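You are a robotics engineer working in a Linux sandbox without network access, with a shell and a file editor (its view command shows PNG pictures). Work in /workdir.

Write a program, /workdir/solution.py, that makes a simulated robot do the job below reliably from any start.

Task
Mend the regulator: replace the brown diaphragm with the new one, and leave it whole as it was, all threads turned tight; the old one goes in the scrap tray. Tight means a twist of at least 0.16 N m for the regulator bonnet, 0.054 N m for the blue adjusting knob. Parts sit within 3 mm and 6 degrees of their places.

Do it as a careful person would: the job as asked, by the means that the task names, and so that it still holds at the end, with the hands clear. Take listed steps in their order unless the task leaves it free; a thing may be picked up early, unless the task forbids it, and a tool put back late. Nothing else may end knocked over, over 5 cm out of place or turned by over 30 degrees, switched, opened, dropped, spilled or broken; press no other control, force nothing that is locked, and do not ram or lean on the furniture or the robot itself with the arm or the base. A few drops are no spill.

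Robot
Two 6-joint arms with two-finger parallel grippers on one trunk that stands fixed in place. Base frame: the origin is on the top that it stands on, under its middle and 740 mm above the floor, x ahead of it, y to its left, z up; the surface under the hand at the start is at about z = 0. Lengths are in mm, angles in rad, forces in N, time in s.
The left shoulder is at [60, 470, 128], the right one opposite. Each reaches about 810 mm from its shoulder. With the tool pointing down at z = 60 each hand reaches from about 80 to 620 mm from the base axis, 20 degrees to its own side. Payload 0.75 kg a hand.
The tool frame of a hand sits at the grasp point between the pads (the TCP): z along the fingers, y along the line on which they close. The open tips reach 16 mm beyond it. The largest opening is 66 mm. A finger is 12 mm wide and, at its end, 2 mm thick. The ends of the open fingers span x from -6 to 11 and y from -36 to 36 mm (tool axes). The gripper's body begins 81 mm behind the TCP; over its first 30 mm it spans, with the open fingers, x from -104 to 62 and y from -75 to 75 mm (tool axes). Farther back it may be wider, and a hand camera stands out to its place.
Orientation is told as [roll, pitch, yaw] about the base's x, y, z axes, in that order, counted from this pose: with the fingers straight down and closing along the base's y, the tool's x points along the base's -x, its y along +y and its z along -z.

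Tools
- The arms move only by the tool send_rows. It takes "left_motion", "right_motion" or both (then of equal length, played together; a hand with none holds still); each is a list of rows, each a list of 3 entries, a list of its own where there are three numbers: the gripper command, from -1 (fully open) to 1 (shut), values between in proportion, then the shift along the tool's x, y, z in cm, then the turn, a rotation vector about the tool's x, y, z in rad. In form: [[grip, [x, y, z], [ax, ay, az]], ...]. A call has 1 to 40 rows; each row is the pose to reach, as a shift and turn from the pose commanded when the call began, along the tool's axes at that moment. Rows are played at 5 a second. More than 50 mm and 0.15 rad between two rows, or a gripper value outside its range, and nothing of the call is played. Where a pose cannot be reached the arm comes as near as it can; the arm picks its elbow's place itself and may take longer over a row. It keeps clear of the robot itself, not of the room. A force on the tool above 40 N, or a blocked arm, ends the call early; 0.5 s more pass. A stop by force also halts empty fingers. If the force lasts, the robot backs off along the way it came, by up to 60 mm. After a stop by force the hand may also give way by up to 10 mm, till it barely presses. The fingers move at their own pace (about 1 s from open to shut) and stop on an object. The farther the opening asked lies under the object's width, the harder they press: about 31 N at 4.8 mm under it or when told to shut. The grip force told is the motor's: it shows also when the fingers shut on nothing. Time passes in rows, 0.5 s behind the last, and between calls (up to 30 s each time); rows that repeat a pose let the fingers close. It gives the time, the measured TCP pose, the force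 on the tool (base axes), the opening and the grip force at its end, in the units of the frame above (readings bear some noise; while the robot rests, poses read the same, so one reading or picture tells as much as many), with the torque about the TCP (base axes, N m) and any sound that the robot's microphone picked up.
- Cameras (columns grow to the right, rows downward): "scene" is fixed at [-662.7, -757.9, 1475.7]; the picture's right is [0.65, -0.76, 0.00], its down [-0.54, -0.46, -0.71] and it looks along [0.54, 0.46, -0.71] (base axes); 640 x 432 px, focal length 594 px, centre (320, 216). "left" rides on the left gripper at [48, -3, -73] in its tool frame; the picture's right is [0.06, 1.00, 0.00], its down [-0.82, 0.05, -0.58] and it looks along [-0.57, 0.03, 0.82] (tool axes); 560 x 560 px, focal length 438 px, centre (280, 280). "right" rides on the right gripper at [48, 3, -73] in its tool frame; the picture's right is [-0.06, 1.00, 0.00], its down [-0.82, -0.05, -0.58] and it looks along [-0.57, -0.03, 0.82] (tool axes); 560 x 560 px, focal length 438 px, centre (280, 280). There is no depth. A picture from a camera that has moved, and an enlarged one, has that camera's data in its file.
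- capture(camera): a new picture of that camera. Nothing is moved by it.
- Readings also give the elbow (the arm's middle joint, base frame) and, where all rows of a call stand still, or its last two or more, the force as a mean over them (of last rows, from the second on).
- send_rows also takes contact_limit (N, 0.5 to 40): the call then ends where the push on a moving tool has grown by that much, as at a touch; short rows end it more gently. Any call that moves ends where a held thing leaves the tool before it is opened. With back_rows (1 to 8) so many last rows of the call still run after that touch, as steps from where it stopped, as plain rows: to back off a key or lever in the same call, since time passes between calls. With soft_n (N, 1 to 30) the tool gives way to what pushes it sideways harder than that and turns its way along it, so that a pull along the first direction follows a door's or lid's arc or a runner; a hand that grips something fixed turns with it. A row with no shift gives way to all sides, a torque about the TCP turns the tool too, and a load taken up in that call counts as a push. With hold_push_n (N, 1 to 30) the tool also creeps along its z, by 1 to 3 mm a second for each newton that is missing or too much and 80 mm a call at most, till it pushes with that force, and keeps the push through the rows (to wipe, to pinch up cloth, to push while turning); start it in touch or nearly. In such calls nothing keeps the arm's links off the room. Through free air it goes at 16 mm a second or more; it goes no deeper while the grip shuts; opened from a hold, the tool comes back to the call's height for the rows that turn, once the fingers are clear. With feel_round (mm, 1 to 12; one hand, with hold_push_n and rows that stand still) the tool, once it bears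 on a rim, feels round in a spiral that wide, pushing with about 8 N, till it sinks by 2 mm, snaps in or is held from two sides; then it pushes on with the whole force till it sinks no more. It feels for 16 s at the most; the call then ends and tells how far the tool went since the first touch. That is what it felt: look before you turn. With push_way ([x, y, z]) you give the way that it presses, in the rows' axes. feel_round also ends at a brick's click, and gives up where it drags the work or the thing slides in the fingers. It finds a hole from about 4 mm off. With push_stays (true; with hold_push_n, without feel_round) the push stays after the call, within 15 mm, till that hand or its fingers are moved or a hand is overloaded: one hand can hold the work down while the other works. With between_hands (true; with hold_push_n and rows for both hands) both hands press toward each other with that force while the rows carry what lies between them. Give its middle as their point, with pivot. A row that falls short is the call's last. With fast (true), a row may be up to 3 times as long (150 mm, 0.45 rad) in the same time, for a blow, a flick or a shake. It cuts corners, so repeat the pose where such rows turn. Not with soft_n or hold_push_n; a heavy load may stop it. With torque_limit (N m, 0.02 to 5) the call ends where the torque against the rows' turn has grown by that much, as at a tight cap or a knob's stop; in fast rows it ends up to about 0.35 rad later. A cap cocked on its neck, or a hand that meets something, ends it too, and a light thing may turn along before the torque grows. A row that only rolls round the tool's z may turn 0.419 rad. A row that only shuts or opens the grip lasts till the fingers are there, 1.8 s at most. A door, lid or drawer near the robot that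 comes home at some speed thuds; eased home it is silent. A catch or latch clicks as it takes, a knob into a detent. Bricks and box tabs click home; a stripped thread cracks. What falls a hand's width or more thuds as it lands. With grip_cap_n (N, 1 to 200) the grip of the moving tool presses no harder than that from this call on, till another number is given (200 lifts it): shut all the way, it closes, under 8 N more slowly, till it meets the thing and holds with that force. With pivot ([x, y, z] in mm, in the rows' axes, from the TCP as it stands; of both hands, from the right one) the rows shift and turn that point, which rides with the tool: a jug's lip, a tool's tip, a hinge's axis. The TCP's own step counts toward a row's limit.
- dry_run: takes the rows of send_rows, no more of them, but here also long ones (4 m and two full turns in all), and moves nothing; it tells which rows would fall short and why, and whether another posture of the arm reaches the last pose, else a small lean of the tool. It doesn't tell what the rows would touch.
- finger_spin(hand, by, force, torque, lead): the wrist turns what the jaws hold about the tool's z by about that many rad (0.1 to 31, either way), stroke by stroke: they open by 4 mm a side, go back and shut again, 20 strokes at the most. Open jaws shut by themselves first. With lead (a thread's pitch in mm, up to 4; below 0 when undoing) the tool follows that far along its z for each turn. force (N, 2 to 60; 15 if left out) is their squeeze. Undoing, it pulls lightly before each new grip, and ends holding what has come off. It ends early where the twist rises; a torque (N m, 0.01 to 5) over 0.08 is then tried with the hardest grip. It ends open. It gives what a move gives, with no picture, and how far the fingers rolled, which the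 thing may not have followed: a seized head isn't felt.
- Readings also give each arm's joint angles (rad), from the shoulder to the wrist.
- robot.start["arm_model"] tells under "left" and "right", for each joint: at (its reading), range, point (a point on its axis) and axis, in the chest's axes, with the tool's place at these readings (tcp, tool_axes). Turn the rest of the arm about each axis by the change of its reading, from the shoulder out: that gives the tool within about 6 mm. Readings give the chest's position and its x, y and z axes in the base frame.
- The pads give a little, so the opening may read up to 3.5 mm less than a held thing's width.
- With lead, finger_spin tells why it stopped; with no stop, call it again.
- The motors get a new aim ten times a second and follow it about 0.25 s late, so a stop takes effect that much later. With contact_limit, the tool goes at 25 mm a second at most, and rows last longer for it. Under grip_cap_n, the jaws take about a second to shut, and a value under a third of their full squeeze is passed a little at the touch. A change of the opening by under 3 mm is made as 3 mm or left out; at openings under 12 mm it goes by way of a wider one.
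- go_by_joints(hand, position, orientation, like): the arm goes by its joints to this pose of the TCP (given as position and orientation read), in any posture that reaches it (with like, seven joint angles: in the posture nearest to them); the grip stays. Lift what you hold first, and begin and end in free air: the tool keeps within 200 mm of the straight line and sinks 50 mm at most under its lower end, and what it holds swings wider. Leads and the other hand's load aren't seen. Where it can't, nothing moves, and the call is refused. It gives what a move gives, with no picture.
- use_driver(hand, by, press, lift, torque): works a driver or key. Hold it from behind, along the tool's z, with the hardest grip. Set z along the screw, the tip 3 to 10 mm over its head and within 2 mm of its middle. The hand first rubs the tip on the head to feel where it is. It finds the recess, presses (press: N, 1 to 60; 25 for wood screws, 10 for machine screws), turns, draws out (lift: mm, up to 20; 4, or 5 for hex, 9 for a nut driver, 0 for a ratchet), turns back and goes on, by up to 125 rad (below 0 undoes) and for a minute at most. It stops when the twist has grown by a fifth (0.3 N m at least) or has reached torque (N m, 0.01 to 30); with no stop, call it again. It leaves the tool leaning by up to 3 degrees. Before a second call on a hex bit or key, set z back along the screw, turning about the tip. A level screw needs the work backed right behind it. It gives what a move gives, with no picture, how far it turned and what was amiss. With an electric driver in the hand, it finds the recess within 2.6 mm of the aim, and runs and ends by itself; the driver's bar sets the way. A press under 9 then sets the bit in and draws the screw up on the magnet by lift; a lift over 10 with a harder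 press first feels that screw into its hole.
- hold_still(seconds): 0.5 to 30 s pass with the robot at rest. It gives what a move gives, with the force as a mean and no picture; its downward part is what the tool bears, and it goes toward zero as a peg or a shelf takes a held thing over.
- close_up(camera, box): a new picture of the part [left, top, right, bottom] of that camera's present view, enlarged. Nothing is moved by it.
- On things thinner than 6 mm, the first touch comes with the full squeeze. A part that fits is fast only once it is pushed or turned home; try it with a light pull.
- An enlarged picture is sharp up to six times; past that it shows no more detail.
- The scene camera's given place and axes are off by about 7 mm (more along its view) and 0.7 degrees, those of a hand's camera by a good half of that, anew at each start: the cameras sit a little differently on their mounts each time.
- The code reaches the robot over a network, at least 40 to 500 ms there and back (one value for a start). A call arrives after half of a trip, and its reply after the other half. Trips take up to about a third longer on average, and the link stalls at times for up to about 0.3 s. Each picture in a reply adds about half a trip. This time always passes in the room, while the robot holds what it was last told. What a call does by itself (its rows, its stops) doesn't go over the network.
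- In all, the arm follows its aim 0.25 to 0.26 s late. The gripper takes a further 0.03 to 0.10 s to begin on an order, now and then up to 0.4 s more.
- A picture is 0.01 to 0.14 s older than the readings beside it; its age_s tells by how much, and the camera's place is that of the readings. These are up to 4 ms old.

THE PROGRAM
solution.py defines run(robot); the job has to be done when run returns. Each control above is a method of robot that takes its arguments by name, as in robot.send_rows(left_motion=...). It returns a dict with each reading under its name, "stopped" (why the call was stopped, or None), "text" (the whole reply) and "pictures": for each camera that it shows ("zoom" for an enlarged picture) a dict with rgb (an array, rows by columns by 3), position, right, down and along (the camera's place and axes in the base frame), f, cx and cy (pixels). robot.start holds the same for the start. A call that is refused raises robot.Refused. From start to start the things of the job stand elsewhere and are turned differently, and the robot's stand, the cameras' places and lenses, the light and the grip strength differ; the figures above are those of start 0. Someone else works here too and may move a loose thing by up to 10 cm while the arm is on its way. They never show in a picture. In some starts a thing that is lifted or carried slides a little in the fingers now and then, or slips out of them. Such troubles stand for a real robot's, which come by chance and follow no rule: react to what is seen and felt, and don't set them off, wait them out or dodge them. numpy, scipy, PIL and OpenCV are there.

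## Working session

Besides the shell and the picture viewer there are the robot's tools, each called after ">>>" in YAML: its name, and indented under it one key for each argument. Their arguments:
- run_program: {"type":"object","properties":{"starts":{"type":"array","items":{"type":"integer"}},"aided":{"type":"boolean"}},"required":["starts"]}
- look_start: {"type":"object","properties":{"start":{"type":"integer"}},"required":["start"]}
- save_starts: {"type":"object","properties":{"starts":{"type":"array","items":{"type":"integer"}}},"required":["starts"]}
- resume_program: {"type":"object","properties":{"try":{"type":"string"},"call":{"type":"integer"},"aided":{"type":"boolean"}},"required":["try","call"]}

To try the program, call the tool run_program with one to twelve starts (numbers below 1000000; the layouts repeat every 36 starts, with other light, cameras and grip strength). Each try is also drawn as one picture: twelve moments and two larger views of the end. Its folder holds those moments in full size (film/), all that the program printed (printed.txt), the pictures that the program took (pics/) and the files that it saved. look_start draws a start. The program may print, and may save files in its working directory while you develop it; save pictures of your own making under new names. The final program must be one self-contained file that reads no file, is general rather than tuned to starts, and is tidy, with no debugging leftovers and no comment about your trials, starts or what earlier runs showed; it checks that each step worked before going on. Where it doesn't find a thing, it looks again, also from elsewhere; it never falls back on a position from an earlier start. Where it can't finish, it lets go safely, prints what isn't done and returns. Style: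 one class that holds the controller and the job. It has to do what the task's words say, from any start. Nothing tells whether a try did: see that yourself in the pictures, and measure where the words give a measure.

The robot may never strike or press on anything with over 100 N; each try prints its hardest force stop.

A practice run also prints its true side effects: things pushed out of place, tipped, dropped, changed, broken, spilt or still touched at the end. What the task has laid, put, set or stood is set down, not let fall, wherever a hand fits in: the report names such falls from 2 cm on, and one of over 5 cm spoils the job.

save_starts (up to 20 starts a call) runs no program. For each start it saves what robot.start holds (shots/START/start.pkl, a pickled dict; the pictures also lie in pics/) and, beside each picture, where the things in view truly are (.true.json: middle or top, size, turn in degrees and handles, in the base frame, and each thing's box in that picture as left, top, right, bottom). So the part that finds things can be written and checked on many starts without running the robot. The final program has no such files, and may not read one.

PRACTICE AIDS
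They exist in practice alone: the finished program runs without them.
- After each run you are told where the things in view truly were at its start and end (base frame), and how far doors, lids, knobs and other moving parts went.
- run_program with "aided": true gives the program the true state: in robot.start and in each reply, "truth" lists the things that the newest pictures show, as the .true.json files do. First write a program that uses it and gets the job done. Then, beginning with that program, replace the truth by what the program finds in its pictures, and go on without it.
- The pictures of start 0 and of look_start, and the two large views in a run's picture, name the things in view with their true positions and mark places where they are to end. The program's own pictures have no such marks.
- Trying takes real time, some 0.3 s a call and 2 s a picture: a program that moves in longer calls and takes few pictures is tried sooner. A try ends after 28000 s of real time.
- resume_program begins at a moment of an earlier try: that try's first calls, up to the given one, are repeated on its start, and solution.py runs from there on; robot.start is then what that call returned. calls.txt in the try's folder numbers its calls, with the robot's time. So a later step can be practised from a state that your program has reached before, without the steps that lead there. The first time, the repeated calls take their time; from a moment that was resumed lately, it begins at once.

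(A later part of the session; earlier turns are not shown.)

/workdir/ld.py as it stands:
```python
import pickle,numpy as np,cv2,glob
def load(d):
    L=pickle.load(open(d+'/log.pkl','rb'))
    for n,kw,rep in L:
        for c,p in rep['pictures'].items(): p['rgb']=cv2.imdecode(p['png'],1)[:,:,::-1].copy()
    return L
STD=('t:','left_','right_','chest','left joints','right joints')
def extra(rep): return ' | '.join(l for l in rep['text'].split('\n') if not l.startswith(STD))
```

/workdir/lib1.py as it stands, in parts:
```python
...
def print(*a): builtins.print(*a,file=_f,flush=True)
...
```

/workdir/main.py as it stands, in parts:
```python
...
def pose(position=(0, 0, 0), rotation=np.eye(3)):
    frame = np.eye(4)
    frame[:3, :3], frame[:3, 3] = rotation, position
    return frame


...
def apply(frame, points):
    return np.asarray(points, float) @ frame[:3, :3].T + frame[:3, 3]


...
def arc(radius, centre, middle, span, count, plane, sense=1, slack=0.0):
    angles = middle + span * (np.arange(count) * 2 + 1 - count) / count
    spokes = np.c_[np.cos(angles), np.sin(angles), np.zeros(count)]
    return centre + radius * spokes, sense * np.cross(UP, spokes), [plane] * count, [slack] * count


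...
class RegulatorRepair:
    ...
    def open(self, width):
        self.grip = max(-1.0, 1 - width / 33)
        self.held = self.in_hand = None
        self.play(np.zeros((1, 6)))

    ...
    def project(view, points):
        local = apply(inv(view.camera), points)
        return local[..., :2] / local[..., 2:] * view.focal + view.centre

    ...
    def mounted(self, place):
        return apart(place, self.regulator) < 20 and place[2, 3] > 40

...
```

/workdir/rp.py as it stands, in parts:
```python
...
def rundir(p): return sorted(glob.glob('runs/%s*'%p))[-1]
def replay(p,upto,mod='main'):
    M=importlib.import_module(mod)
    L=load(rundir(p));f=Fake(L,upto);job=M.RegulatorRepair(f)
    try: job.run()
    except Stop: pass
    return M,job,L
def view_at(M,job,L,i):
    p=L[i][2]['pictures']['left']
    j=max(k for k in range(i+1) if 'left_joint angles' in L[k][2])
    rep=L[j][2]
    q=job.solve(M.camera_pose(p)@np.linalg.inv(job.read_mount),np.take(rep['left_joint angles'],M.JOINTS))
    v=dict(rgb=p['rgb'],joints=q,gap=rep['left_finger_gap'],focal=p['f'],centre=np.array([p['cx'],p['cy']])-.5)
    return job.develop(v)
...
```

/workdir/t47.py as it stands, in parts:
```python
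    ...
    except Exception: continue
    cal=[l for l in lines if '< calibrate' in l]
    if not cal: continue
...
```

View /workdir/v/a.jpg

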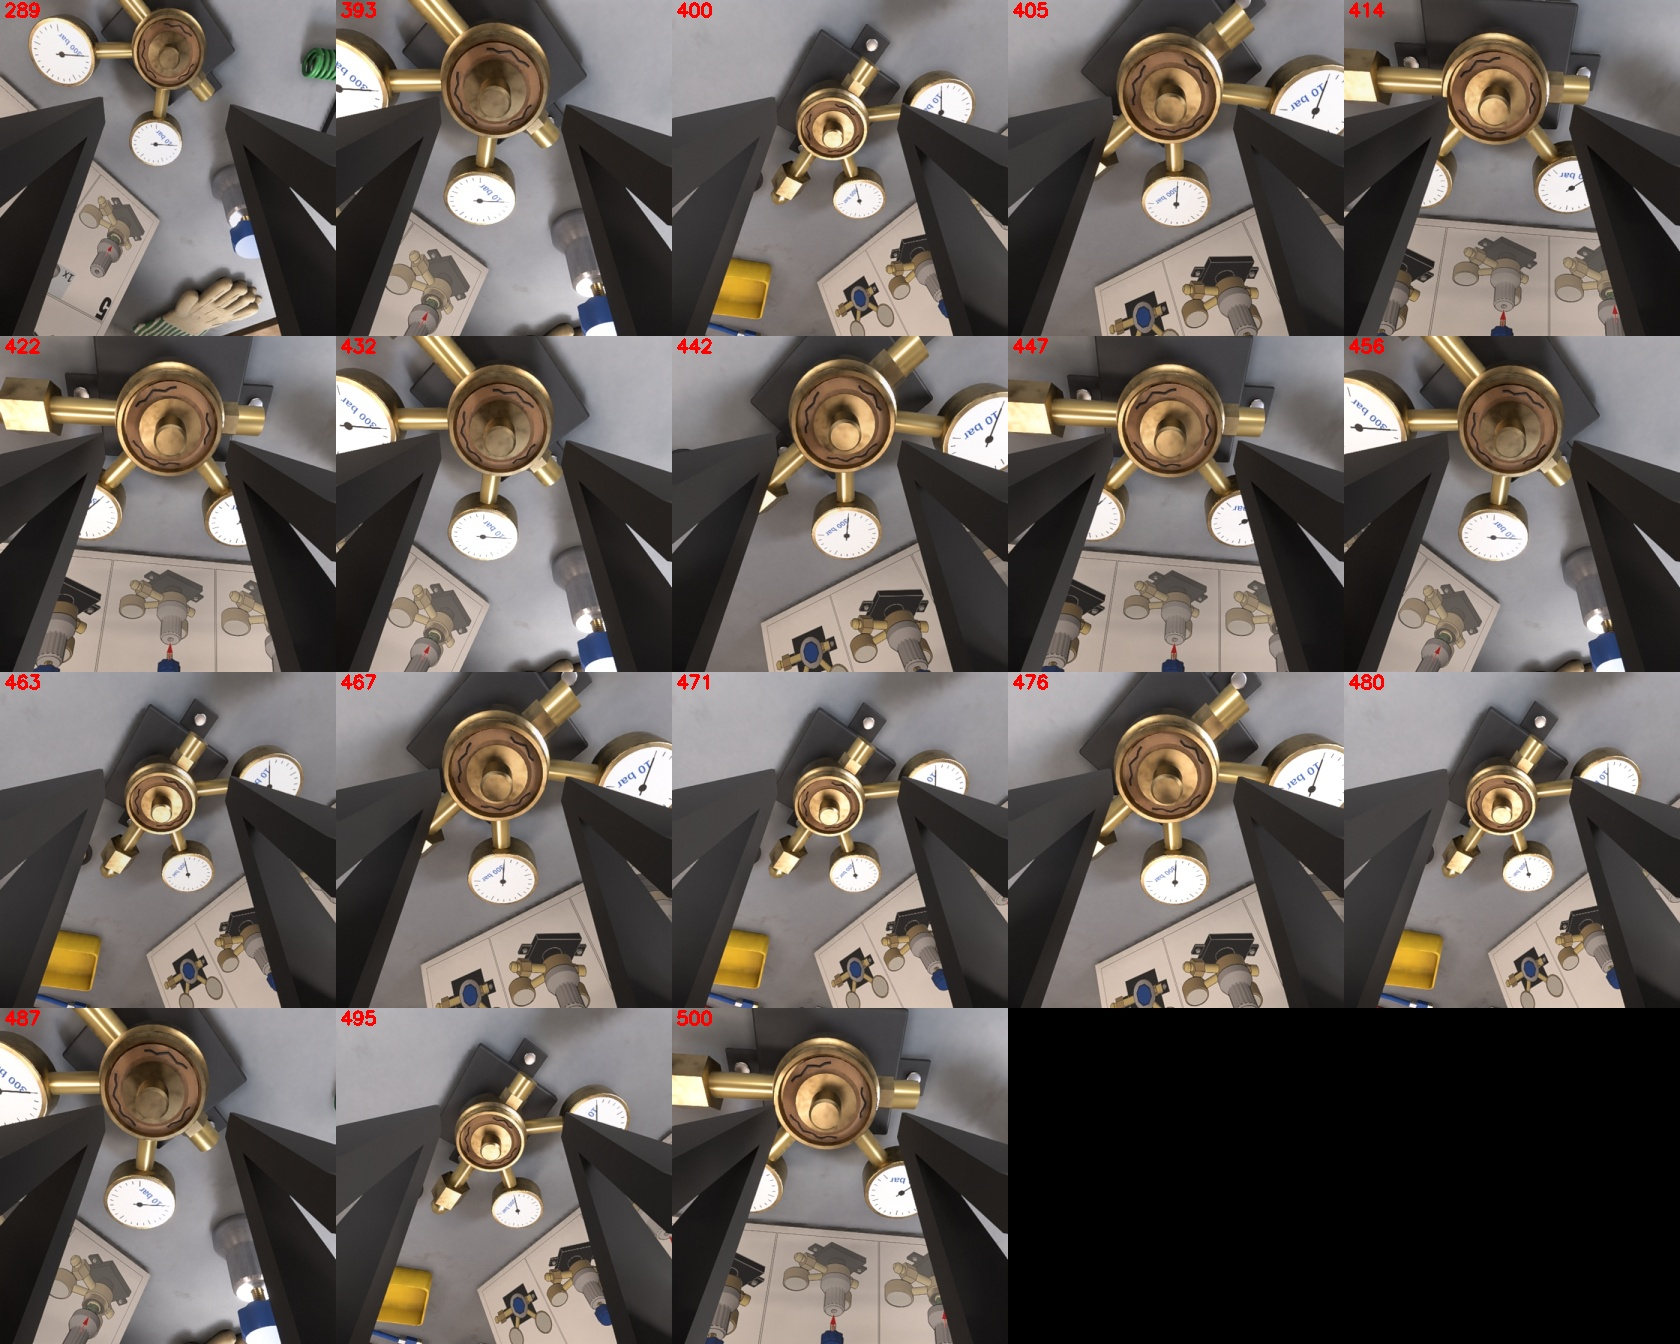

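```bash
cd /workdir; sed -n 150,382p solution.py; sed -n 693,832p solution.py
```

```text
    along = (discs[:, 2] - eye[2]) / rays[:, 2:]
    miss = norm(eye[:2] + rays[:, None, :2] * along[..., None] - discs[:, :2], axis=2)
    covered = ((along > 0) & (along < depth) & (miss < discs[:, 3])).any(1)
    return [np.array(column)[~covered] for column in edge]


def hub_outline(eye, metal):
    """A diaphragm's plate and peg, which stay in sight when it lies in the regulator."""
    near, far = bearing(eye), bearing(-eye)
    plate = [arc(15.2, 2.2 * UP, near, 1.3, 24, metal),
             clear_of(arc(15.4, 3.7 * UP, far, 1.7, 36, metal), eye, [(0, 0, 17, 7.4)])]
    details = [arc(17.25, 2.55 * UP, near, 1.4, 24, 'dark'),
               arc(7, 15.35 * UP, near, 0.7, 10, 'dark', -1, slack=0.15),
               arc(6.35, 18 * UP, near, np.pi, 20, 'any')]
    return join(plate + details if norm(eye) < CLOSE else plate)


def diaphragm_outline(eye, metal, rubber):
    if unit(eye)[2] < -0.25:
        return join([arc(22, 0 * UP, 0, np.pi, 80, rubber, -1)])
    return join([hub_outline(eye, metal),
                 arc(22, 0 * UP, bearing(eye), 1.55, 26, rubber, slack=0.25),
                 arc(22, 1.3 * UP, bearing(-eye), 1.55, 30, rubber)])


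def spring_outline(eye):
    edges = flanks(eye, 12.86, 6, 27, 10, 'green', 0.25)
    for height, end in ((2.5, 1), (30, -1)):
        over = np.copysign(1, eye[2] - height)
        middle = bearing(end * over * eye)
        wire, *rest = arc(11.3, height * UP, middle, 1.4, 26, 'green', over, 0.25)
        edges.append((wire + 1.6 * unit(np.cross(rest[0], eye - wire)), *rest))
    return join(edges)


def button_outline(eye):
    """The rims and flanks of a turned profile (radius, height), less what it hides itself."""
    profile = np.array([(7, 0.1), (8, 1.1), (8, 6.1), (13.25, 6.1), (13.25, 10.1), (7.5, 10.1),
                        (7.5, 20.1)])
    edges = [arc(radius, z * UP, 0, np.pi, int(3.5 * radius), 'any') for radius, z in profile]
    for (radius, low), (_, high) in zip(profile[1::2], profile[2::2]):
        edges += flanks(eye, radius, low + 1.5, high - 1, int((high - low) / 2), 'any')
    edges = join(edges)
    rays = edges[0][:, None] + unit(eye - edges[0])[:, None] * np.arange(1, 28)[:, None]
    solid = np.interp(rays[..., 2], profile[:, 1], profile[:, 0], 0, 0)
    hidden = (norm(rays[..., :2], axis=2) < solid - 0.05).any(1)
    return [column[~hidden] for column in edges]


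def knob_outline(eye):
    near, far = bearing(eye), bearing(-eye)
    return join([arc(17.9, 100.1 * UP, far, 1.3, 40, 'blue'),
                 arc(17.9, 100.1 * UP, near, 1.5, 24, 'any'),
                 arc(19.6, 82 * UP, near, 1.1, 10, 'blue', slack=1.2),
                 *flanks(eye, 20.3, 84, 95, 5, 'blue', 0.8)])


def bonnet_outline(eye):
    rims = [arc(19.45, 61.45 * UP, bearing(eye), 1.2, 24, 'any'),
            arc(16.92, 64.45 * UP, bearing(eye), 1.2, 24, 'any'),
            arc(29.47, 2.4 * UP, bearing(eye), 1.1, 22, 'any')]
    return join([knob_outline(eye), clear_of(join(rims), eye, [(0, 0, 82, 20)])])


def gauge_outline(eye, centre=np.zeros(3)):
    return join([arc(22.1, centre, 0, np.pi, 36, 'white')])


def turned(outline, rotation, eye):
    """The outline of a thing that is turned about the middle of its foot."""
    points, tangents, *rest = outline(eye @ rotation)
    return points @ rotation.T, tangents @ rotation.T, *rest


def regulator_outline(eye):
    """The gauges' faces, the base plate and its lugs, less what the body hides."""
    edges = [gauge_outline(eye, centre) for centre in GAUGES]
    for side, (start, end, count, top, bevel) in itertools.product((-1, 1), PLATE):
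        start, end = side * np.array([[*start, 0.0], [*end, 0.0]])
        out = np.cross(unit(end - start), UP)
        beyond = (eye - start) @ out
        wall = np.interp(beyond / eye[2], [0.1, 0.2], [0.4 * top, 0.7])
        shift = bevel * (unit(out * eye[2] - beyond * UP) - out)
        shift += UP * (wall + bevel if beyond > 0 else top - bevel)
        edges.append(segment(start + shift, end + shift, count, 'dark'))
    return clear_of(join(edges), eye, BODY)


def finger_corners(gap, side):
    return FINGER * [1, side, 1] + [0, side * gap / 2, 0]


def finger_outline(eye, gap):
    edges = []
    for side, (first, count) in itertools.product((-1, 1), ((0, 20), (2, 10), (3, 24))):
        start, end = finger_corners(gap, side)[first:first + 2] - TIPS
        ends = (0.9 * start + 0.1 * end, 0.1 * start + 0.9 * end)
        edges.append(segment(*ends[::side], count, 'dark'))
    return join(edges)


# The regulator: gauge faces, the side on which they and the inlet stand out, plate edges (from,
# to, points, height, bevel), and its bulk as level discs (x, y, z, radius).
GAUGES = np.array([[62.07, -52.05, 51.5], [62.07, 52.05, 51.5]])
FITTINGS = np.array([0.92, -0.39, 0.0])
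PLATE = [((40, -41), (40, 41), 24, 11.7, 1.5), ((36, 45), (16, 45), 8, 11.7, 1.5),
         ((-16, 45), (-36, 45), 8, 11.7, 1.5), ((12, 50), (12, 64), 6, 3.2, 0),
         ((-12, 64), (-12, 50), 6, 3.2, 0), ((9, 66.9), (-9, 66.9), 7, 3.2, 0)]
BODY = np.array(
    [(0, 0, z, 31 if z < 80 else 22.5) for z in range(15, 153, 8)]
    + [(0, y, z, 15 if -80 < y < -60 else 9) for y in range(-96, 52, 7) for z in (33, 40, 47)]
    + [(*gauge[:2] * share, 40, 7) for gauge in GAUGES for share in np.arange(0.35, 0.75, 0.06)]
    + [(*gauge[:2], z, 26) for gauge in GAUGES for z in (32, 40, 48)], float)

# What the arm must keep clear of, as upright cylinders (x, y, radius, top): the opened
# regulator in its own frame, the leaflet leaning back from its foot, and the camera mast.
BULK = [(0, 0, 32, 62), (0, 0, 56, 12), (0, 45, 12, 50), (0, -45, 12, 50), (0, -66, 16, 55),
        (0, -78, 17, 55), (0, -97, 10, 50), *((*gauge[:2], 26, 53) for gauge in GAUGES)]
LEAFLET = [(x, y, 20, min(270, 1.9 * (x + 20)))
           for x in range(20, 171, 25) for y in range(-200, 201, 25)]
MAST = [(0, 0, 48, 45), (0, 0, 28, 900)]

# The loose parts.
#   pinch, width: where the pads take hold, and the jaws' gap there
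#   sink: how far the part may slide down in the fingers
#   seat, proud: height of its foot in the regulator, and how much higher it may seem to sit
#   gates, play: heights at which it could catch going in, and how well it has to be centred
#   drop: the height at which it is let go
#   core: what shows of its outline in the regulator
#   colour, under: a ring on it (radius, height), and the plane and range of that ring's colour,
#     seen from above and, where that differs, from below
#   rims, rests: the rims (radius, height) it can rest on, and the leans at which it can lie
#     fallen over, each with the bearings, from the outward one, in which to look for it
PIPES, RIM, ALL_ROUND = 47, 62, np.linspace(-np.pi, np.pi, 40, endpoint=False)
DIAPHRAGM = dict(radius=22, height=18, pinch=13, width=14, opening=34, squeeze=200, sink=3,
                 seat=57, proud=1.5, gates=[RIM], play=0.5, drop=59.5, rims=[(22, 0), (7, 17.5)],
                 rests=[(2.34, ALL_ROUND[::2]), (np.pi, [0])])
NEW = Record(name='new diaphragm', **DIAPHRAGM, colour=(19, 1, 'brown', -0.5, 0.14),
             outline=partial(diaphragm_outline, metal='brass', rubber='black'),
             core=partial(hub_outline, metal='brass'), under=(11, 0, 'light', 0, 0.55))
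OLD = Record(name='brown diaphragm', **DIAPHRAGM, colour=(19, 1, 'brown', 0.14, np.inf),
             outline=partial(diaphragm_outline, metal='pale', rubber='brown'),
             core=partial(hub_outline, metal='pale'), under=(11, 0, 'brown', 0.14, np.inf))
SPRING = Record(name='spring', radius=13, height=32, pinch=17, width=26, opening=46, squeeze=18,
                sink=8, seat=61, proud=2.5, gates=[75, RIM], play=0.7, drop=61,
                outline=spring_outline, core=spring_outline, colour=(11, 16, 'pale', 0.6, np.inf),
                rims=[(13, 0)], rests=[(np.pi / 2, np.linspace(-1.47, 1.47, 16))])
BUTTON = Record(name='spring button', radius=13, height=20, pinch=18, width=15, opening=36,
                squeeze=200, sink=3, seat=87, proud=1.5, gates=[93], play=0.7, drop=87.5,
                outline=button_outline, core=button_outline, colour=(10, 10, 'yellow', -0.15, 0.07),
                rims=[(7, 0), (13.25, 10), (7.5, 20)],
                rests=[(0.75, ALL_ROUND), (2.09, ALL_ROUND), (np.pi, [0])])
BONNET = Record(name='bonnet', radius=30, height=100, pinch=43, width=39, opening=60, squeeze=200,
                sink=38, seat=56, proud=2.5, gates=[110, 76, RIM], play=0.6, drop=56,
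                outline=bonnet_outline, core=bonnet_outline, colour=(12, 100, 'blue', 0.1, np.inf),
                rims=[(30, 0)], rests=[])
TRAY = Record(name='scrap tray', radius=70, height=30, floor=4)

# Once they have fallen over, the button and the diaphragms are taken by their rims.
BY_RIM = {part.name: Record(**{**vars(part), **grip}) for part, grip in (
    (BUTTON, dict(pinch=8, width=26, opening=40)),
    (NEW, dict(pinch=1, width=43, opening=58, squeeze=12)),
    (OLD, dict(pinch=1, width=43, opening=58, squeeze=12)))}

# The threads, and the height of the bonnet's foot when it is tight. pinch is a height over the
# table; brake is the twist that ends a stroke, twist the reading to turn up to, and least the
# mean of two readings that proves the thread tight for all the wrist's friction.
PITCH, CLOSED = 1.5, 52
KNOB_THREAD = Record(name='knob', pinch=137, turns=2, brake=0.06, twist=0.25, least=0.14)
BONNET_THREAD = Record(name='bonnet', pinch=97, turns=3.4, brake=0.12, twist=0.31, least=0.23)

# The hand, in the tool frame: a finger's corners, the tips, the middle of the pads, points on
# the outside of a shut finger and on the camera and body, and the camera's free line of sight.
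FINGER = np.array([[13.5, 11.4, -10], [8.4, -0.4, 16], [6, 0, 16], [-2.1, -0.1, 16],
                   [-22.4, 5.6, -40]])
TIPS = np.array([0.0, 0.0, 16.0])
PADS = np.array([0.0, 0.0, 10.0])
FINGER_HULL = np.array([(-4, 2, 16), (9, 2, 16), (-12, 12, -10), (14, 12, -10), (-22, 22, -35),
                        (20, 22, -35), (-35, 0, -58), (-35, 30, -58), (25, 30, -58)])
HULL = np.array([(x, y, -58) for x in (45, 75) for y in (-23, 0, 23)]
                + [(x, y, -81) for x in (-104, -60, -20, 20, 62) for y in (-75, -35, 0, 35, 75)])
GAZE = unit(np.array([-0.37, 0.0, 0.93]))

# The arm: its moving joints, how far friction holds each behind its command, how far a step
# scatters, the room kept to the ends of the ranges, and what is added to that for a grasp.
JOINTS = [0, 1, 3, 4, 5, 6]
FRICTION = np.array([2.2, 11, 9, 3.8, 5, 2.5]) / 1000
SCATTER = np.array([1.4, 1.8, 1.8, 2.0, 2.4, 2.0]) / 1000
MARGIN = np.array([0.01, 0.1, 0.3, 0.1, 0.06, 0.1])
SPARE = np.array([0.02, 0.05, 0.12, 0.05, 0.03, 0.1])
DROOP = (-6e-5, 2e-5)  # what each mm of reach adds to the shoulder's sag and to its friction
WAIST_RANGE = (-1.1, 1.328)  # farther round, the arm meets its own stand
WRIST, REACH, NEAREST, LIMB_RADIUS = -200 * UP, 606, 200, 50
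LEANS = np.arange(0, 0.8, 0.07)
UPRIGHT = 0.09  # the most that a part may lean in the fingers when it is fitted
FALLEN = 0.45  # a part that leans more is taken with the hand leaning the same way

# How far (mm) edges are sought in the successive rounds of fitting a part.
CLOSING_IN = [4, 2.5, 1.5, 0.8, 0.6]

# Survey stations (x, y, yaw) that between them show all the table the left hand can reach.
SAFE_HEIGHT = 300
STATIONS = [(210, 400, -1.57), (160, 280, -1.57), (200, 90, -1.57), (280, 0, -1.57),
            (170, 260, -2.7), (190, 270, 0), (190, 60, 0), (300, 170, 0), (230, 380, 0.8),
            (200, 600, 0.8)]
MAP_CORNER, MAP_CELL, MAP_SIZE = np.array([-150.0, -350.0, 0.0]), 2.0, (400, 560)


class RegulatorRepair:
    """Drives the left arm by sight and carries out the repair."""

    def __init__(self, robot):
        start = robot.start
        self.robot = robot
        self.model = start['arm_model']['left']
        self.chest = pose(start['chest position'], np.transpose(start['chest axes']))
        self.shoulder = apply(self.chest, self.model['point'][1])
        self.limits = np.array([WAIST_RANGE, *np.array(self.model['range'])[JOINTS[1:]]]).T
        self.offsets = np.zeros(6)
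        self.sag, self.drag = np.array([0, -0.009, -0.007, 0, 0, 0]), FRICTION
        self.aim = read_pose(start)
        self.grip = -1.0
        self.mount = self.read_mount = inv(self.aim) @ camera_pose(start['pictures']['left'])
        self.gain = np.ones(3, np.float32)
        self.table = np.zeros(MAP_SIZE[::-1])
        self.clutter = self.table < 0
        self.view = self.regulator = self.leaflet = self.closed_height = self.open_height = None
        self.places, self.blocked, self.omitted, self.bumps = {}, [], [], 0
        self.held = self.in_hand = self.grasped = None
        self.note(start)

    # ------------------------------------------------------------ kinematics

    # ------------------------------------------------------------ pictures

    def look(self):
        picture = self.robot.capture(camera='left')['pictures']['left']
        joints = self.solve(camera_pose(picture) @ inv(self.read_mount), self.joints)
        centre = np.array([picture['cx'], picture['cy']]) - 0.5
        self.view = self.develop(dict(rgb=picture['rgb'], focal=picture['f'], centre=centre,
                                      joints=joints, gap=self.reply['left_finger_gap']))
        return self.view

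    def develop(self, shot):
        """The view in a shot: its camera pose and colour planes, blank where the fingers are."""
        view = Record(**shot, shot=shot)
        view.tool = self.chain(view.joints + self.offsets)[0]
        view.camera = view.tool @ self.mount
        image = view.rgb.astype(np.float32) / self.gain
        red, green, blue = np.moveaxis(image, 2, 0) / (cv2.blur(image.mean(2), (41, 41)) + 30)
        warmth, rust = red - blue, 3 * red - 4.65 * green + 1.65 * blue
        view.planes = dict(
            any=0.7 * np.dstack([red, green, blue]), white=blue, dark=-0.6 * (red + green),
            black=-0.6 * (red + green) - 1.5 * warmth, blue=-warmth, green=2 * green - red - blue,
            brown=rust, pale=-rust, brass=2 * np.minimum(warmth, 0.3) + 0.3 * red,
            yellow=(green - blue) / (red + green + blue + 0.1),
            light=image[..., 1] / np.median(image[:150, :, 1]))
        fingers = np.zeros(red.shape, np.uint8)
        for side in (-1, 1):
            edge = self.project(view, apply(view.tool, finger_corners(view.gap, side)))
            edge[[0, 4]] = edge[[1, 3]] + 3000 * unit(edge[[0, 4]] - edge[[1, 3]])
            cv2.fillPoly(fingers, [np.int32(edge)], 1)
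        view.free = 1 - cv2.dilate(fingers, np.ones((9, 9), np.uint8))
        scale = view.focal / view.camera[2, 3]
        view.grain = grain(view.planes['any'], 0.45 * scale) * view.free[..., None]
        return view

    @staticmethod
    def project(view, points):
        local = apply(inv(view.camera), points)
        return local[..., :2] / local[..., 2:] * view.focal + view.centre

    @staticmethod
    def flatten(view, image, corner, cell, size):
        """An image resampled on a level grid that begins at a corner; zero outside the picture."""
        lens = np.c_[view.focal * np.eye(3, 2), [*view.centre, 1]]
        grid = np.array([[cell, 0, corner[0]], [0, cell, corner[1]], [0, 0, corner[2]], [0, 0, 1]])
        return cv2.warpPerspective(image, lens @ inv(view.camera)[:3] @ grid, size,
                                   flags=cv2.INTER_LINEAR | cv2.WARP_INVERSE_MAP)

    def scan(self, view, outline, centre, half):
        """How well (0 to 1) an outline matches at best on the level of a centre, and where.

        Edges of known colour are judged by their step; where there are none, the edges'
        directions have to do.
        """
        eye = view.camera[:3, 3] - centre
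        edges = outline(eye)
        signed = edges[2] != 'any'
        points, tangents, planes, _ = (column[signed | ~signed.any()][::2] for column in edges)
        corner, cell = centre - [half, half, 0], np.clip(norm(eye) / 300, 0.5, 1.5)
        flat = partial(self.flatten, view, cell=cell, size=(int(2 * half / cell) + 1,) * 2)
        score = 0
        for point, tangent, plane in zip(points, tangents, planes):
            if plane == 'any':
                x, y = unit(np.subtract(*self.project(view, centre + [point, point + tangent])))
                score += flat(view.grain, corner + point) @ np.float32([y * y - x * x, -2 * x * y])
            else:
                inward = 2.2 * unit(np.cross(eye - point, tangent))
                inner, outer = (flat(view.planes[plane], corner + point + side * inward)
                                for side in (1, -1))
                score += np.clip((inner - outer) / 0.2, -0.5, 1) * flat(view.free, corner + point)
        row, column = np.unravel_index(score.argmax(), score.shape)
        return score.max() / len(points), corner + cell * np.array([column, row, 0])

    def candidates(self, view, outline, centre, reach):
        """Scores and likely places of an outline within reach of a centre, the best first."""
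        tiles = np.arange(-round(reach / 100 - 0.01), round(reach / 100 - 0.01) + 1) * 100.0
        found = []
        for x, y in itertools.product(tiles, tiles):
            local = apply(inv(view.camera), centre + [x, y, 0])
            if norm(local[:2]) < local[2] + 60 and local[2] > 60:
                found.append(self.scan(view, outline, centre + [x, y, 0], min(reach, 50)))
        return sorted((hit for hit in found if hit[0] > 0.3), key=lambda hit: -hit[0])

    def edges(self, view, frame, outline, reach):
        """Seek each edge point across its edge: whether found, where, and the edge's normal."""
        points, tangents, planes, _ = outline
        pixels = self.project(view, apply(frame, points))
        along = unit(self.project(view, apply(frame, points + 0.1 * tangents)) - pixels)
        normals = np.c_[-along[:, 1], along[:, 0]]
        offsets = np.arange(-reach - 1, reach + 1.01, 0.5)
        slopes = np.zeros((len(points), len(offsets) - 4))
        for plane in set(planes):
            own = planes == plane
            across = pixels[own, None] + normals[own, None] * offsets[:, None]
            lines = (np.float32(across + slide * along[own, None]) for slide in (-1, 0, 1))
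            profile = sum(cv2.remap(view.planes[plane], line, None, cv2.INTER_LINEAR,
                                    borderMode=cv2.BORDER_REPLICATE) for line in lines) / 3
            steps = profile[:, :-4] - profile[:, 4:]
            slopes[own] = norm(steps, axis=2) if plane == 'any' else steps
        best = np.clip(slopes.argmax(1), 1, slopes.shape[1] - 2)
        before, peak, after = (slopes[np.arange(len(best)), best + step] for step in (-1, 0, 1))
        fraction = np.clip((before - after) / (2 * (before - 2 * peak + after) - 1e-9), -1, 1)
        found = (peak > 0.06) & (peak >= before) & (peak >= after)
        return found, pixels + normals * (offsets[best + 2] + fraction / 2)[:, None], normals

    def fit(self, view, shape, guess, spread, reaches, pivot=np.eye(4), masked=True):
        """Refine a pose until the outline lies on the picture's edges.

        spread tells how far the guess may be off, along and about its own axes through the
        pivot. The result holds the pose and the number and share of points that met an edge.
        """
        frame, prior = guess, 1 / np.square(spread)
        for reach in reaches:
            eye = apply(inv(frame), view.camera[:3, 3])
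            outline, scale = shape(eye), view.focal / norm(eye)
            pixels = self.project(view, apply(frame, outline[0]))
            seen = ((pixels > 3) & (pixels < np.array(view.free.shape[::-1]) - 4)).all(1)
            if masked:
                seen[seen] = view.free[tuple(pixels[seen].astype(int).T[::-1])]
            if seen.sum() < 15:
                return Record(pose=guess, hits=0, share=0.0)
            outline = [column[seen] for column in outline]
            points, slack = outline[0], outline[3] * scale
            found, targets, normals = self.edges(
                view, frame, outline, max(2, round(reach * scale + slack.max())))
            for _ in range(4):
                relative = inv(view.camera) @ frame
                local = apply(relative, points)
                misses = ((self.project(view, apply(frame, points)) - targets) * normals).sum(1)
                slopes = np.c_[normals, -(normals * local[:, :2]).sum(1) / local[:, 2]]
                slopes = slopes * view.focal / local[:, 2:] @ relative[:3, :3]
                jacobian = np.c_[slopes, np.cross(points - pivot[:3, 3], slopes)]
                weights = found / (max(0.4, reach * scale / 6) ** 2 + slack ** 2 + misses ** 2) / 4
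                strayed = difference(inv(guess @ pivot) @ frame @ pivot, np.eye(4))
                step = -np.linalg.solve(jacobian.T @ (jacobian * weights[:, None]) + np.diag(prior),
                                        jacobian.T @ (weights * misses) + prior * strayed)
                frame = frame @ pivot @ pose(step[:3], turn(step[3:])) @ inv(pivot)
        good = found & (abs(misses) < max(1.0, 0.4 * scale) + 1.5 * slack)
        return Record(pose=frame, hits=good.sum(), share=good.mean())

    def chart(self, view):
```

```bash
cd /workdir; ls -t | head -50; ls runs | tail -60 | tr '\n' ' '; ls runs/067*/ | head -20; nproc
```

```text
t55.py
runs
t54.py
solution.py
old
cache
main.py
dev
exp3.py
t53.py
t52.py
t51.py
mkres2.py
dr.sh
rp.py
t50.py
st.py
t49.py
t48.py
tr.sh
mkres.py
t47.py
t46.py
t45.py
sm.sh
t44.py
t43.py
t42.py
hook.py
bench.py
t41.py
ol.sh
exp4.py
inj.sh
exp2.py
t37.py
loose.pkl
t40.py
v
t39.py
t38.py
t36.py
t35.py
t34.py
exp1.py
t33.py
sag.pkl
t32.py
t31.py
t30.py
062_start1046 062_start1047 062_start1048 062_start1049 062_start1050 062_start1051 062_start1052 062_start1053 062_start1054 063_start1034 063_start1051 063_start1055 063_start1056 063_start1057 063_start1058 063_start1059 063_start1060 063_start1061 063_start1062 063_start1063 063_start1064 064_start1056 065_start224 065_start225 065_start226 065_start227 065_start228 065_start229 065_start230 065_start231 065_start232 065_start233 065_start234 065_start235 066_start227 067_start233 068_start1065 068_start1066 068_start1067 068_start1068 068_start1069 068_start1070 068_start1071 068_start1072 068_start1073 068_start1074 068_start1075 068_start1076 069_start1077 069_start1078 069_start1079 069_start1080 069_start1081 069_start1082 069_start1083 069_start1084 069_start1085 069_start1086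 069_start1087 069_start1088 calls.txt
dbg.txt
film
film.png
log.pkl
pics
printed.txt
solution.py
2
```

```bash
cd /workdir; cat hook.py; echo ------; cat rp.py; echo -----; cat mkres2.py; echo ----; cat exp3.py; echo; cat inj.sh dr.sh; ls runs/062_start1046 runs/063_start1060; cat t53.py
```

```text
# ======== development hooks (not part of the final program) ========
import pickle as _pk, time as _tm, traceback as _tb
np.set_printoptions(suppress=True, precision=2, linewidth=220)
class Logged:
    def __init__(s,robot):
        s._r=robot; s.start=robot.start; s.Refused=robot.Refused; s.log=[('start',{},s._strip(robot.start))]; s.truth={}
    def _strip(s,rep):
        o=dict(rep); o['pictures']={c:{**{k:v for k,v in p.items() if k!='rgb'},'png':cv2.imencode('.png',p['rgb'][:,:,::-1])[1]} for c,p in rep.get('pictures',{}).items()}
        return o
    def __getattr__(s,n):
        f=getattr(s._r,n)
        def g(**kw):
            rep=f(**kw); s.log.append((n,kw,s._strip(rep)))
            x=' | '.join(l for l in rep['text'].split('\n') if not l.startswith(('t:','left_','right_','chest','left joints','right joints')))
            if n not in('capture','close_up') and 'every row is in reach' not in x and (x.strip() or rep.get('stopped')): _p('!!',rep.get('stopped'),x[:300])
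            for t in rep.get('truth',[]):
                if 'centre' in t and any(k in t['name'] for k in('diaph','bonnet','knob','spring','tray','leaflet')):
                    k=(t['centre'],t.get('tilt'))
                    if s.truth.get(t['name'])!=k: s.truth[t['name']]=k;_p('   TRUE',t['name'],t['centre'],'tilt',t.get('tilt'),t.get('foot_top_z'))
            return rep
        return g
_D=Record(f=None,depth=0,robot=None)
def _p(*a):
    if _D.f: print('%4d'%(len(_D.robot.log)-1),' '*_D.depth,*a,file=_D.f,flush=True)
def _s(x):
    if isinstance(x,np.ndarray) and x.shape==(4,4): return '<%s t%.1f y%.0f>'%(x[:3,3].round(1),np.degrees(tilt(x)) if tilt(x)<2.3 else -np.degrees(np.pi-tilt(x)),np.degrees(bearing(x[:3,0]*np.sign(x[2,2]))))
    if isinstance(x,Record):
        if hasattr(x,'name'): return x.name
        if hasattr(x,'share'): return 'fit(%s %d %.2f)'%(_s(x.pose),x.hits,x.share)
        return 'view'
    if isinstance(x,(tuple,list)): return '('+','.join(map(_s,x))+')'
    if isinstance(x,(float,np.floating)): return '%.2f'%x
    if callable(x): return getattr(x,'__name__','f')
    return 'shot' if isinstance(x,dict) else str(x)
def _wrap(name,big):
    f=getattr(RegulatorRepair,name)
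    def g(self,*a,**k):
        if big: _p('>',name,*map(_s,a),'t=%s'%self.reply['t'])
        n=len(_D.robot.log);_D.depth+=1
        try: r=f(self,*a,**k)
        finally: _D.depth-=1
        x=''
        if name in('settle','move','creep'):
            if name=='settle' and len(_D.robot.log)==n and k.get('tries')==0: return r
            x='n=%d at %s'%(len(_D.robot.log)-n,_s(self.tool))
            if name!='creep' and a[0] is not None: x+=' err %s'%difference(a[0],self.tool)[:3].round(1)
            x+=' F%s'%self.reply['left_wrist_force']
        if name=='inspect' and self.held: x='in_hand %s axis %s place %s'%(self.in_hand[:3,3],np.degrees(self.in_hand[:2,2]).round(1),_s(self.places[self.held.name]))
        if name=='shut': x='gap %s force %s'%(self.reply['left_finger_gap'],self.reply['left_gripper_force'])
        if name=='roll': x='q6 %.2f T%s F%s %s'%(self.joints[5],self.reply['left_ft_torque'],self.reply['left_wrist_force'],_s(self.tool))
        if name=='calibrate': x='offsets %s mount %s reg %s gain %s sag %s drag %s'%(np.degrees(self.offsets),difference(self.mount,self.read_mount)*[1,1,1,57,57,57],_s(self.regulator),self.gain,(self.sag*1e3).round(0),(self.drag*1e3).round(0))
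        if name=='fit': _p('  fit',getattr(a[1],'__name__','part')[:6],_s(r));return r
        _p('<' if big else ' ',name,*([] if big or name in('move','settle','choose') else map(_s,a)),'->',_s(r),x)
        return r
    setattr(RegulatorRepair,name,g)
for _n in 'find_regulator calibrate search relocate pick set_down park discard install bring tighten unscrew release back_off_knob unscrew_bonnet close_bonnet close_knob withdraw'.split(): _wrap(_n,True)
for _n in 'move settle creep roll shut detect inspect spot_regulator site choose align seated knob_height over_tray fit find_fingertips anchor'.split(): _wrap(_n,False)
def run(robot,out='dbg.txt'):
    _D.robot=robot=Logged(robot);_D.f=open(out,'w');_D.job=job=RegulatorRepair(robot);t=_tm.process_time()
    try: job.run()
    except Exception: _tb.print_exc();_p(_tb.format_exc())
    finally:
        print('calls',len(robot.log),'t',job.reply['t'],'cpu %.0f'%(_tm.process_time()-t),'MB',__import__('resource').getrusage(0).ru_maxrss//1024)
        if out=='dbg.txt': _pk.dump(robot.log,open('log.pkl','wb'))
------
# offline replay: runs the present main.py against a log until call N (or divergence); gives the job object
import sys,glob,numpy as np,cv2
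from ld import load
import importlib
class Stop(BaseException): pass
class Fake:
    class Refused(Exception): pass
    def __init__(s,L,upto): s.L=L;s.start=L[0][2];s.i=0;s.upto=upto
    def __getattr__(s,n):
        def g(**kw):
            s.i+=1
            if s.i>s.upto or s.i>=len(s.L): raise Stop()
            assert s.L[s.i][0]==n,(s.i,s.L[s.i][0],n)
            return s.L[s.i][2]
        return g
def rundir(p): return sorted(glob.glob('runs/%s*'%p))[-1]
def replay(p,upto,mod='main'):
    M=importlib.import_module(mod)
    L=load(rundir(p));f=Fake(L,upto);job=M.RegulatorRepair(f)
    try: job.run()
    except Stop: pass
    return M,job,L
def view_at(M,job,L,i):
    p=L[i][2]['pictures']['left']
    j=max(k for k in range(i+1) if 'left_joint angles' in L[k][2])
    rep=L[j][2]
    q=job.solve(M.camera_pose(p)@np.linalg.inv(job.read_mount),np.take(rep['left_joint angles'],M.JOINTS))
    v=dict(rgb=p['rgb'],joints=q,gap=rep['left_finger_gap'],focal=p['f'],centre=np.array([p['cx'],p['cy']])-.5)
    return job.develop(v)
def overlay(M,job,v,shape,frame,im=None,col=(0,255,0),z=1):
    if im is None: im=cv2.resize(v.rgb[:,:,::-1],None,fx=z,fy=z,interpolation=cv2.INTER_CUBIC).copy()
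    eye=M.apply(np.linalg.inv(frame),v.camera[:3,3])
    for p in job.project(v,M.apply(frame,shape(eye)[0])):
        cv2.circle(im,tuple(np.int32(np.round(((p+.5)*z-.5)*16))),16*max(1,z//2),col,-1,cv2.LINE_AA,4)
    return im
-----
# usage: mkres2.py RUN CALL 'statement' : solution.py that resumes with the run's replayed state
import sys,pickle,zlib,base64,numpy as np,io,contextlib
from st import state
with contextlib.redirect_stdout(io.StringIO()): st=state(sys.argv[1],int(sys.argv[2]))
st['table']=np.float32(st['table'])
out=open('main.py').read()+open('hook.py').read()
out+='\nimport pickle as _pk2,base64 as _b,zlib as _z\n_STATE=_pk2.loads(_z.decompress(_b.b64decode(%r)))\n'%base64.b64encode(zlib.compress(pickle.dumps(st)))
out+='''def _init(self,robot):
    self.__dict__.update(_STATE);self.robot=robot;self.view=None
    self.held={p.name:p for p in (NEW,OLD,SPRING,BUTTON,BONNET)}.get(self.held)
    self.note(robot.hold_still(seconds=0.5));self.anchor()
RegulatorRepair.__init__=_init
def _run(self):
    try: %s; print('done')
    except RuntimeError as e: print('Stopped',e)
    self.withdraw()
RegulatorRepair.run=_run
'''%sys.argv[3]
open('solution.py','w').write(out)
----

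# ---- experiment: one injected drop per part, at a random place on its way
_I=Record(left=None,on=False)
_c=RegulatorRepair.carry
def _carry(self,place,height):
    if _I.left is None:
        rng=np.random.default_rng(int(abs(self.regulator[0,3])*1000))
        _I.left={p.name:rng.uniform(0,d) for p,d in PARTS}
    _I.on=True
    try: return _c(self,place,height)
    finally: _I.on=False
RegulatorRepair.carry=_carry
_f=RegulatorRepair.follow
def _follow(self,path,moving,learning):
    part=self.held
    if _I.on and part and part.name in _I.left:
        pts=np.array([self.tool[:3,3]]+[self.chain(j+self.offsets)[0][:3,3] for j in path])
        run=np.cumsum(norm(np.diff(pts,axis=0),axis=1))
        if run[-1]>_I.left[part.name]:
            k=int(np.searchsorted(run,_I.left.pop(part.name)))+1
            _f(self,path[:k],moving,0.0)
            _p('INJECT',part.name,_s(self.tool@self.in_hand))
            g=self.grip;self.grip=1-(part.width+5)/33;self.play(np.zeros((1,6)));self.grip=g;self.play(np.zeros((2,6)))
            return False
        _I.left[part.name]-=run[-1]
    return _f(self,path,moving,learning)
RegulatorRepair.follow=_follow
PARTS=[(BUTTON,520),(SPRING,520),(OLD,300),(NEW,200)]

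d=$(ls -d /workdir/runs/$1 | tail -1); echo "== $d"
awk '/INJECT/{on=1} on' $d/dbg.txt | grep -E "INJECT|detect view|< pick -> F|< park|> relocate|> search|stopped|< bring|TRUE (green spring|spring button).*tilt [1-9][0-9]" | sed -E 's/  */ /g; s/detect view (spring button|spring|bonnet|new diaphragm|brown diaphragm) <[^>]*>/det/; s/ t=.*//; s/TRUE (green spring|spring button)/T/; s/(tilt [0-9]+) .*/\1/; s/\.[0-9]//g' | awk '{k=$2; if(k=="T"&&pk=="T")next; pk=k; print}' | cut -c1-60 | head -${2:-60} | tr '\n' ';'; echo
# drop campaign summary: dr.sh BATCH
for d in runs/$1_start*; do echo -n "${d##*start}: "; awk '/INJECT/{printf "[%s %s%s ", $1,$3,($4=="button"?"B":""); want=1; p=0; next} want&&/> (pick|relocate|search)/{printf "%s ", last; want=0; on=1} /TRUE (green|spring|new|brown)/{last=$0; sub(/.*\] tilt/,"t",last); sub(/ \[.*/,"",last); z=$0; sub(/\] tilt.*/,"",z); sub(/.*, /,"",z); last=last " z" z} on&&/> pick/{p++} on&&/< bring/{printf "ok picks %d] ", p; on=0} END{if(on) printf "FAIL picks %d]", p}' $d/dbg.txt; echo -n " "; head -1 $d/printed.txt | cut -c1-60; done
runs/062_start1046:
calls.txt
film
film.png
pics
printed.txt
solution.py

runs/063_start1060:
calls.txt
dbg.txt
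film
film.png
log.pkl
pics
printed.txt
solution.py
from st import *
import main as M
from main import *
np.set_printoptions(suppress=True,precision=0,linewidth=200)
j=job_at(sys.argv[1],int(sys.argv[2]));part=BY_RIM.get(sys.argv[3]) or SPRING;place=j.places[part.name]
print({k:v[:3,3] for k,v in j.places.items()},place[:3,2]*100)
n=0
for c,t in sorted(j.grasps(part,place),key=lambda o:o[0]):
    ends=[t,t@pose(-(part.height-part.pinch+30)*UP)]
    ok=[all(j.posture(e,MARGIN+s) is not None for e in ends) for s in (SPARE,.3*SPARE)]
    if not ok[1]: continue
    w=-t[:3,2];things=j.obstacles((part,));pts=apply(t,np.r_[j.hull(part.opening),j.hull(part.opening)-30*UP])
    print('c%4.0f lean %2.0f way %4.0f yaw %4.0f across %.2f crowd %4.0f room things %3.0f self %3.0f limbs %3.0f'%(c,np.degrees(np.arccos(w[2])),np.degrees(bearing(w)),np.degrees(bearing(-t[:3,0])),abs(place[:3,2]@t[:3,1]),j.crowding(t,part.opening,things),clearance(pts,things),clearance(pts,np.r_[MAST,[(*j.shoulder[:2],90,400)]]),clearance(j.limbs(t),things)-50),ok[0]);n+=1
    if n>=int(sys.argv[4]): break
```

```bash
cd /workdir; cat > t56.py <<'E'
# colour of mounted parts at each detection in logged runs
import sys,re,numpy as np,shutil,importlib,io,contextlib
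from rp import *
for run in sys.argv[1:]:
    d=rundir(run);txt=open(d+'/dbg.txt').read().split('\n')
    n=int(next(l for l in txt if '< calibrate' in l).split()[0])
    with contextlib.redirect_stdout(io.StringIO()): M,job,L=replay(run,n+1)
    P={p.name:p for p in (M.SPRING,M.BUTTON,M.OLD,M.NEW)};out={}
    for l in txt:
        m=re.match(r'\s*(\d+)\s+detect view (spring button|spring|brown diaphragm|new diaphragm) <.*-> <\[(.*?)\] t(\S+)',l)
        if not m: continue
        place=M.pose(np.array(m[3].split(),float));part=P[m[2]]
        if not job.mounted(place) or abs(float(m[4]))>20 or L[int(m[1])][0]!='capture': continue
        v=view_at(M,job,L,int(m[1]));r,h,plane,lo,hi=part.colour
        ring=job.project(v,M.apply(place,M.arc(r,h*M.UP,0,np.pi,24,None)[0]))
        out.setdefault(m[2],[]).append(round(float(np.median(M.map_coordinates(v.planes[plane],ring.T[::-1],order=1))),2))
    print(run,out,flush=True)
E
export OMP_NUM_THREADS=1 OPENBLAS_NUM_THREADS=1
(timeout 100 python t56.py 063_start1055 063_start1056 063_start1057 063_start1058 063_start1059 063_start1034 > /tmp/a.txt 2>&1 &  timeout 100 python t56.py 063_start1060 063_start1061 063_start1062 063_start1063 063_start1064 063_start1051 > /tmp/b.txt 2>&1; wait); cat /tmp/a.txt /tmp/b.txt; cat runs/069_start1079/pics/294_left.json; grep -n "gain" main.py
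```

```text
063_start1055 {'spring button': [0.01, 0.01, -0.0, 0.01, 0.01, 0.01], 'spring': [1.87, 1.79, 1.83], 'brown diaphragm': [0.35, 0.3], 'new diaphragm': [0.08]}
063_start1056 {'spring button': [-0.03, -0.02]}
063_start1057 {'spring button': [-0.01, -0.01, -0.01], 'spring': [1.67, 1.64, 1.64], 'brown diaphragm': [0.4, 0.3], 'new diaphragm': [0.09]}
063_start1058 {'spring button': [-0.01, -0.02, 0.02, -0.01, -0.03, 0.02], 'spring': [1.84, 1.49, 1.79], 'brown diaphragm': [0.39, 0.22], 'new diaphragm': [0.09]}
063_start1059 {'spring button': [-0.0, -0.01, -0.0], 'spring': [1.74, 1.91, 2.08, 1.86, 1.69, 1.64], 'brown diaphragm': [0.32, 0.37], 'new diaphragm': [0.05]}
063_start1034 {'spring button': [-0.01, -0.01, 0.01], 'spring': [1.54, 1.33, 1.54], 'brown diaphragm': [0.35, 0.23], 'new diaphragm': [0.02]}
063_start1060 {'spring button': [0.01, 0.01, 0.01], 'spring': [1.8, 1.94, 1.75], 'brown diaphragm': [0.32, 0.3], 'new diaphragm': [0.09]}
063_start1061 {'spring button': [-0.04, -0.04, -0.02], 'spring': [1.45, 1.25, 1.43], 'brown diaphragm': [0.21, 0.16], 'new diaphragm': [-0.0]}
063_start1062 {'spring button': [-0.02, -0.02, -0.01], 'spring': [1.57, 1.33, 1.36], 'brown diaphragm': [0.3, 0.17], 'new diaphragm': [0.07]}
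063_start1063 {'spring button': [-0.01, -0.01, -0.0], 'spring': [1.62, 1.54, 1.69], 'brown diaphragm': [0.36, 0.29], 'new diaphragm': [0.09]}
063_start1064 {'spring button': [-0.0, -0.0, -0.0], 'spring': [1.73, 1.93, 1.8], 'brown diaphragm': [0.27, 0.31], 'new diaphragm': [0.1]}
063_start1051 {'spring button': [-0.01, -0.01, -0.01], 'spring': [1.75, 1.51, 1.7], 'brown diaphragm': [0.39, 0.33], 'new diaphragm': [0.08]}
{"position": [168.8, 180.1, 201.9], "right": [-0.7849, 0.6197, 0.0014], "down": [0.515, 0.6508, 0.5579], "along": [0.3448, 0.4386, -0.8299], "f": 437.8, "cx": 280.0, "cy": 280.0, "age_s": 0.022}373:        self.gain = np.ones(3, np.float32)
708:        image = view.rgb.astype(np.float32) / self.gain
927:            self.gain = np.float32(middle / middle.mean())
1119:                    again = self.detect(self.look(), part, found, 40)
1120:                    if again is not None and apart(again, found) < (35 if part is TRAY else 8):
1121:                        self.places[part.name] = again
1220:                again = leaning(point + 25 * UP, yaw, np.copysign(0.65, lean), yaw) @ HANGING
1221:                cost += 0.5 * self.crowding(again, part.opening, self.obstacles())
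1222:                cost += 100 * (self.posture(again, MARGIN + SPARE) is None)
```

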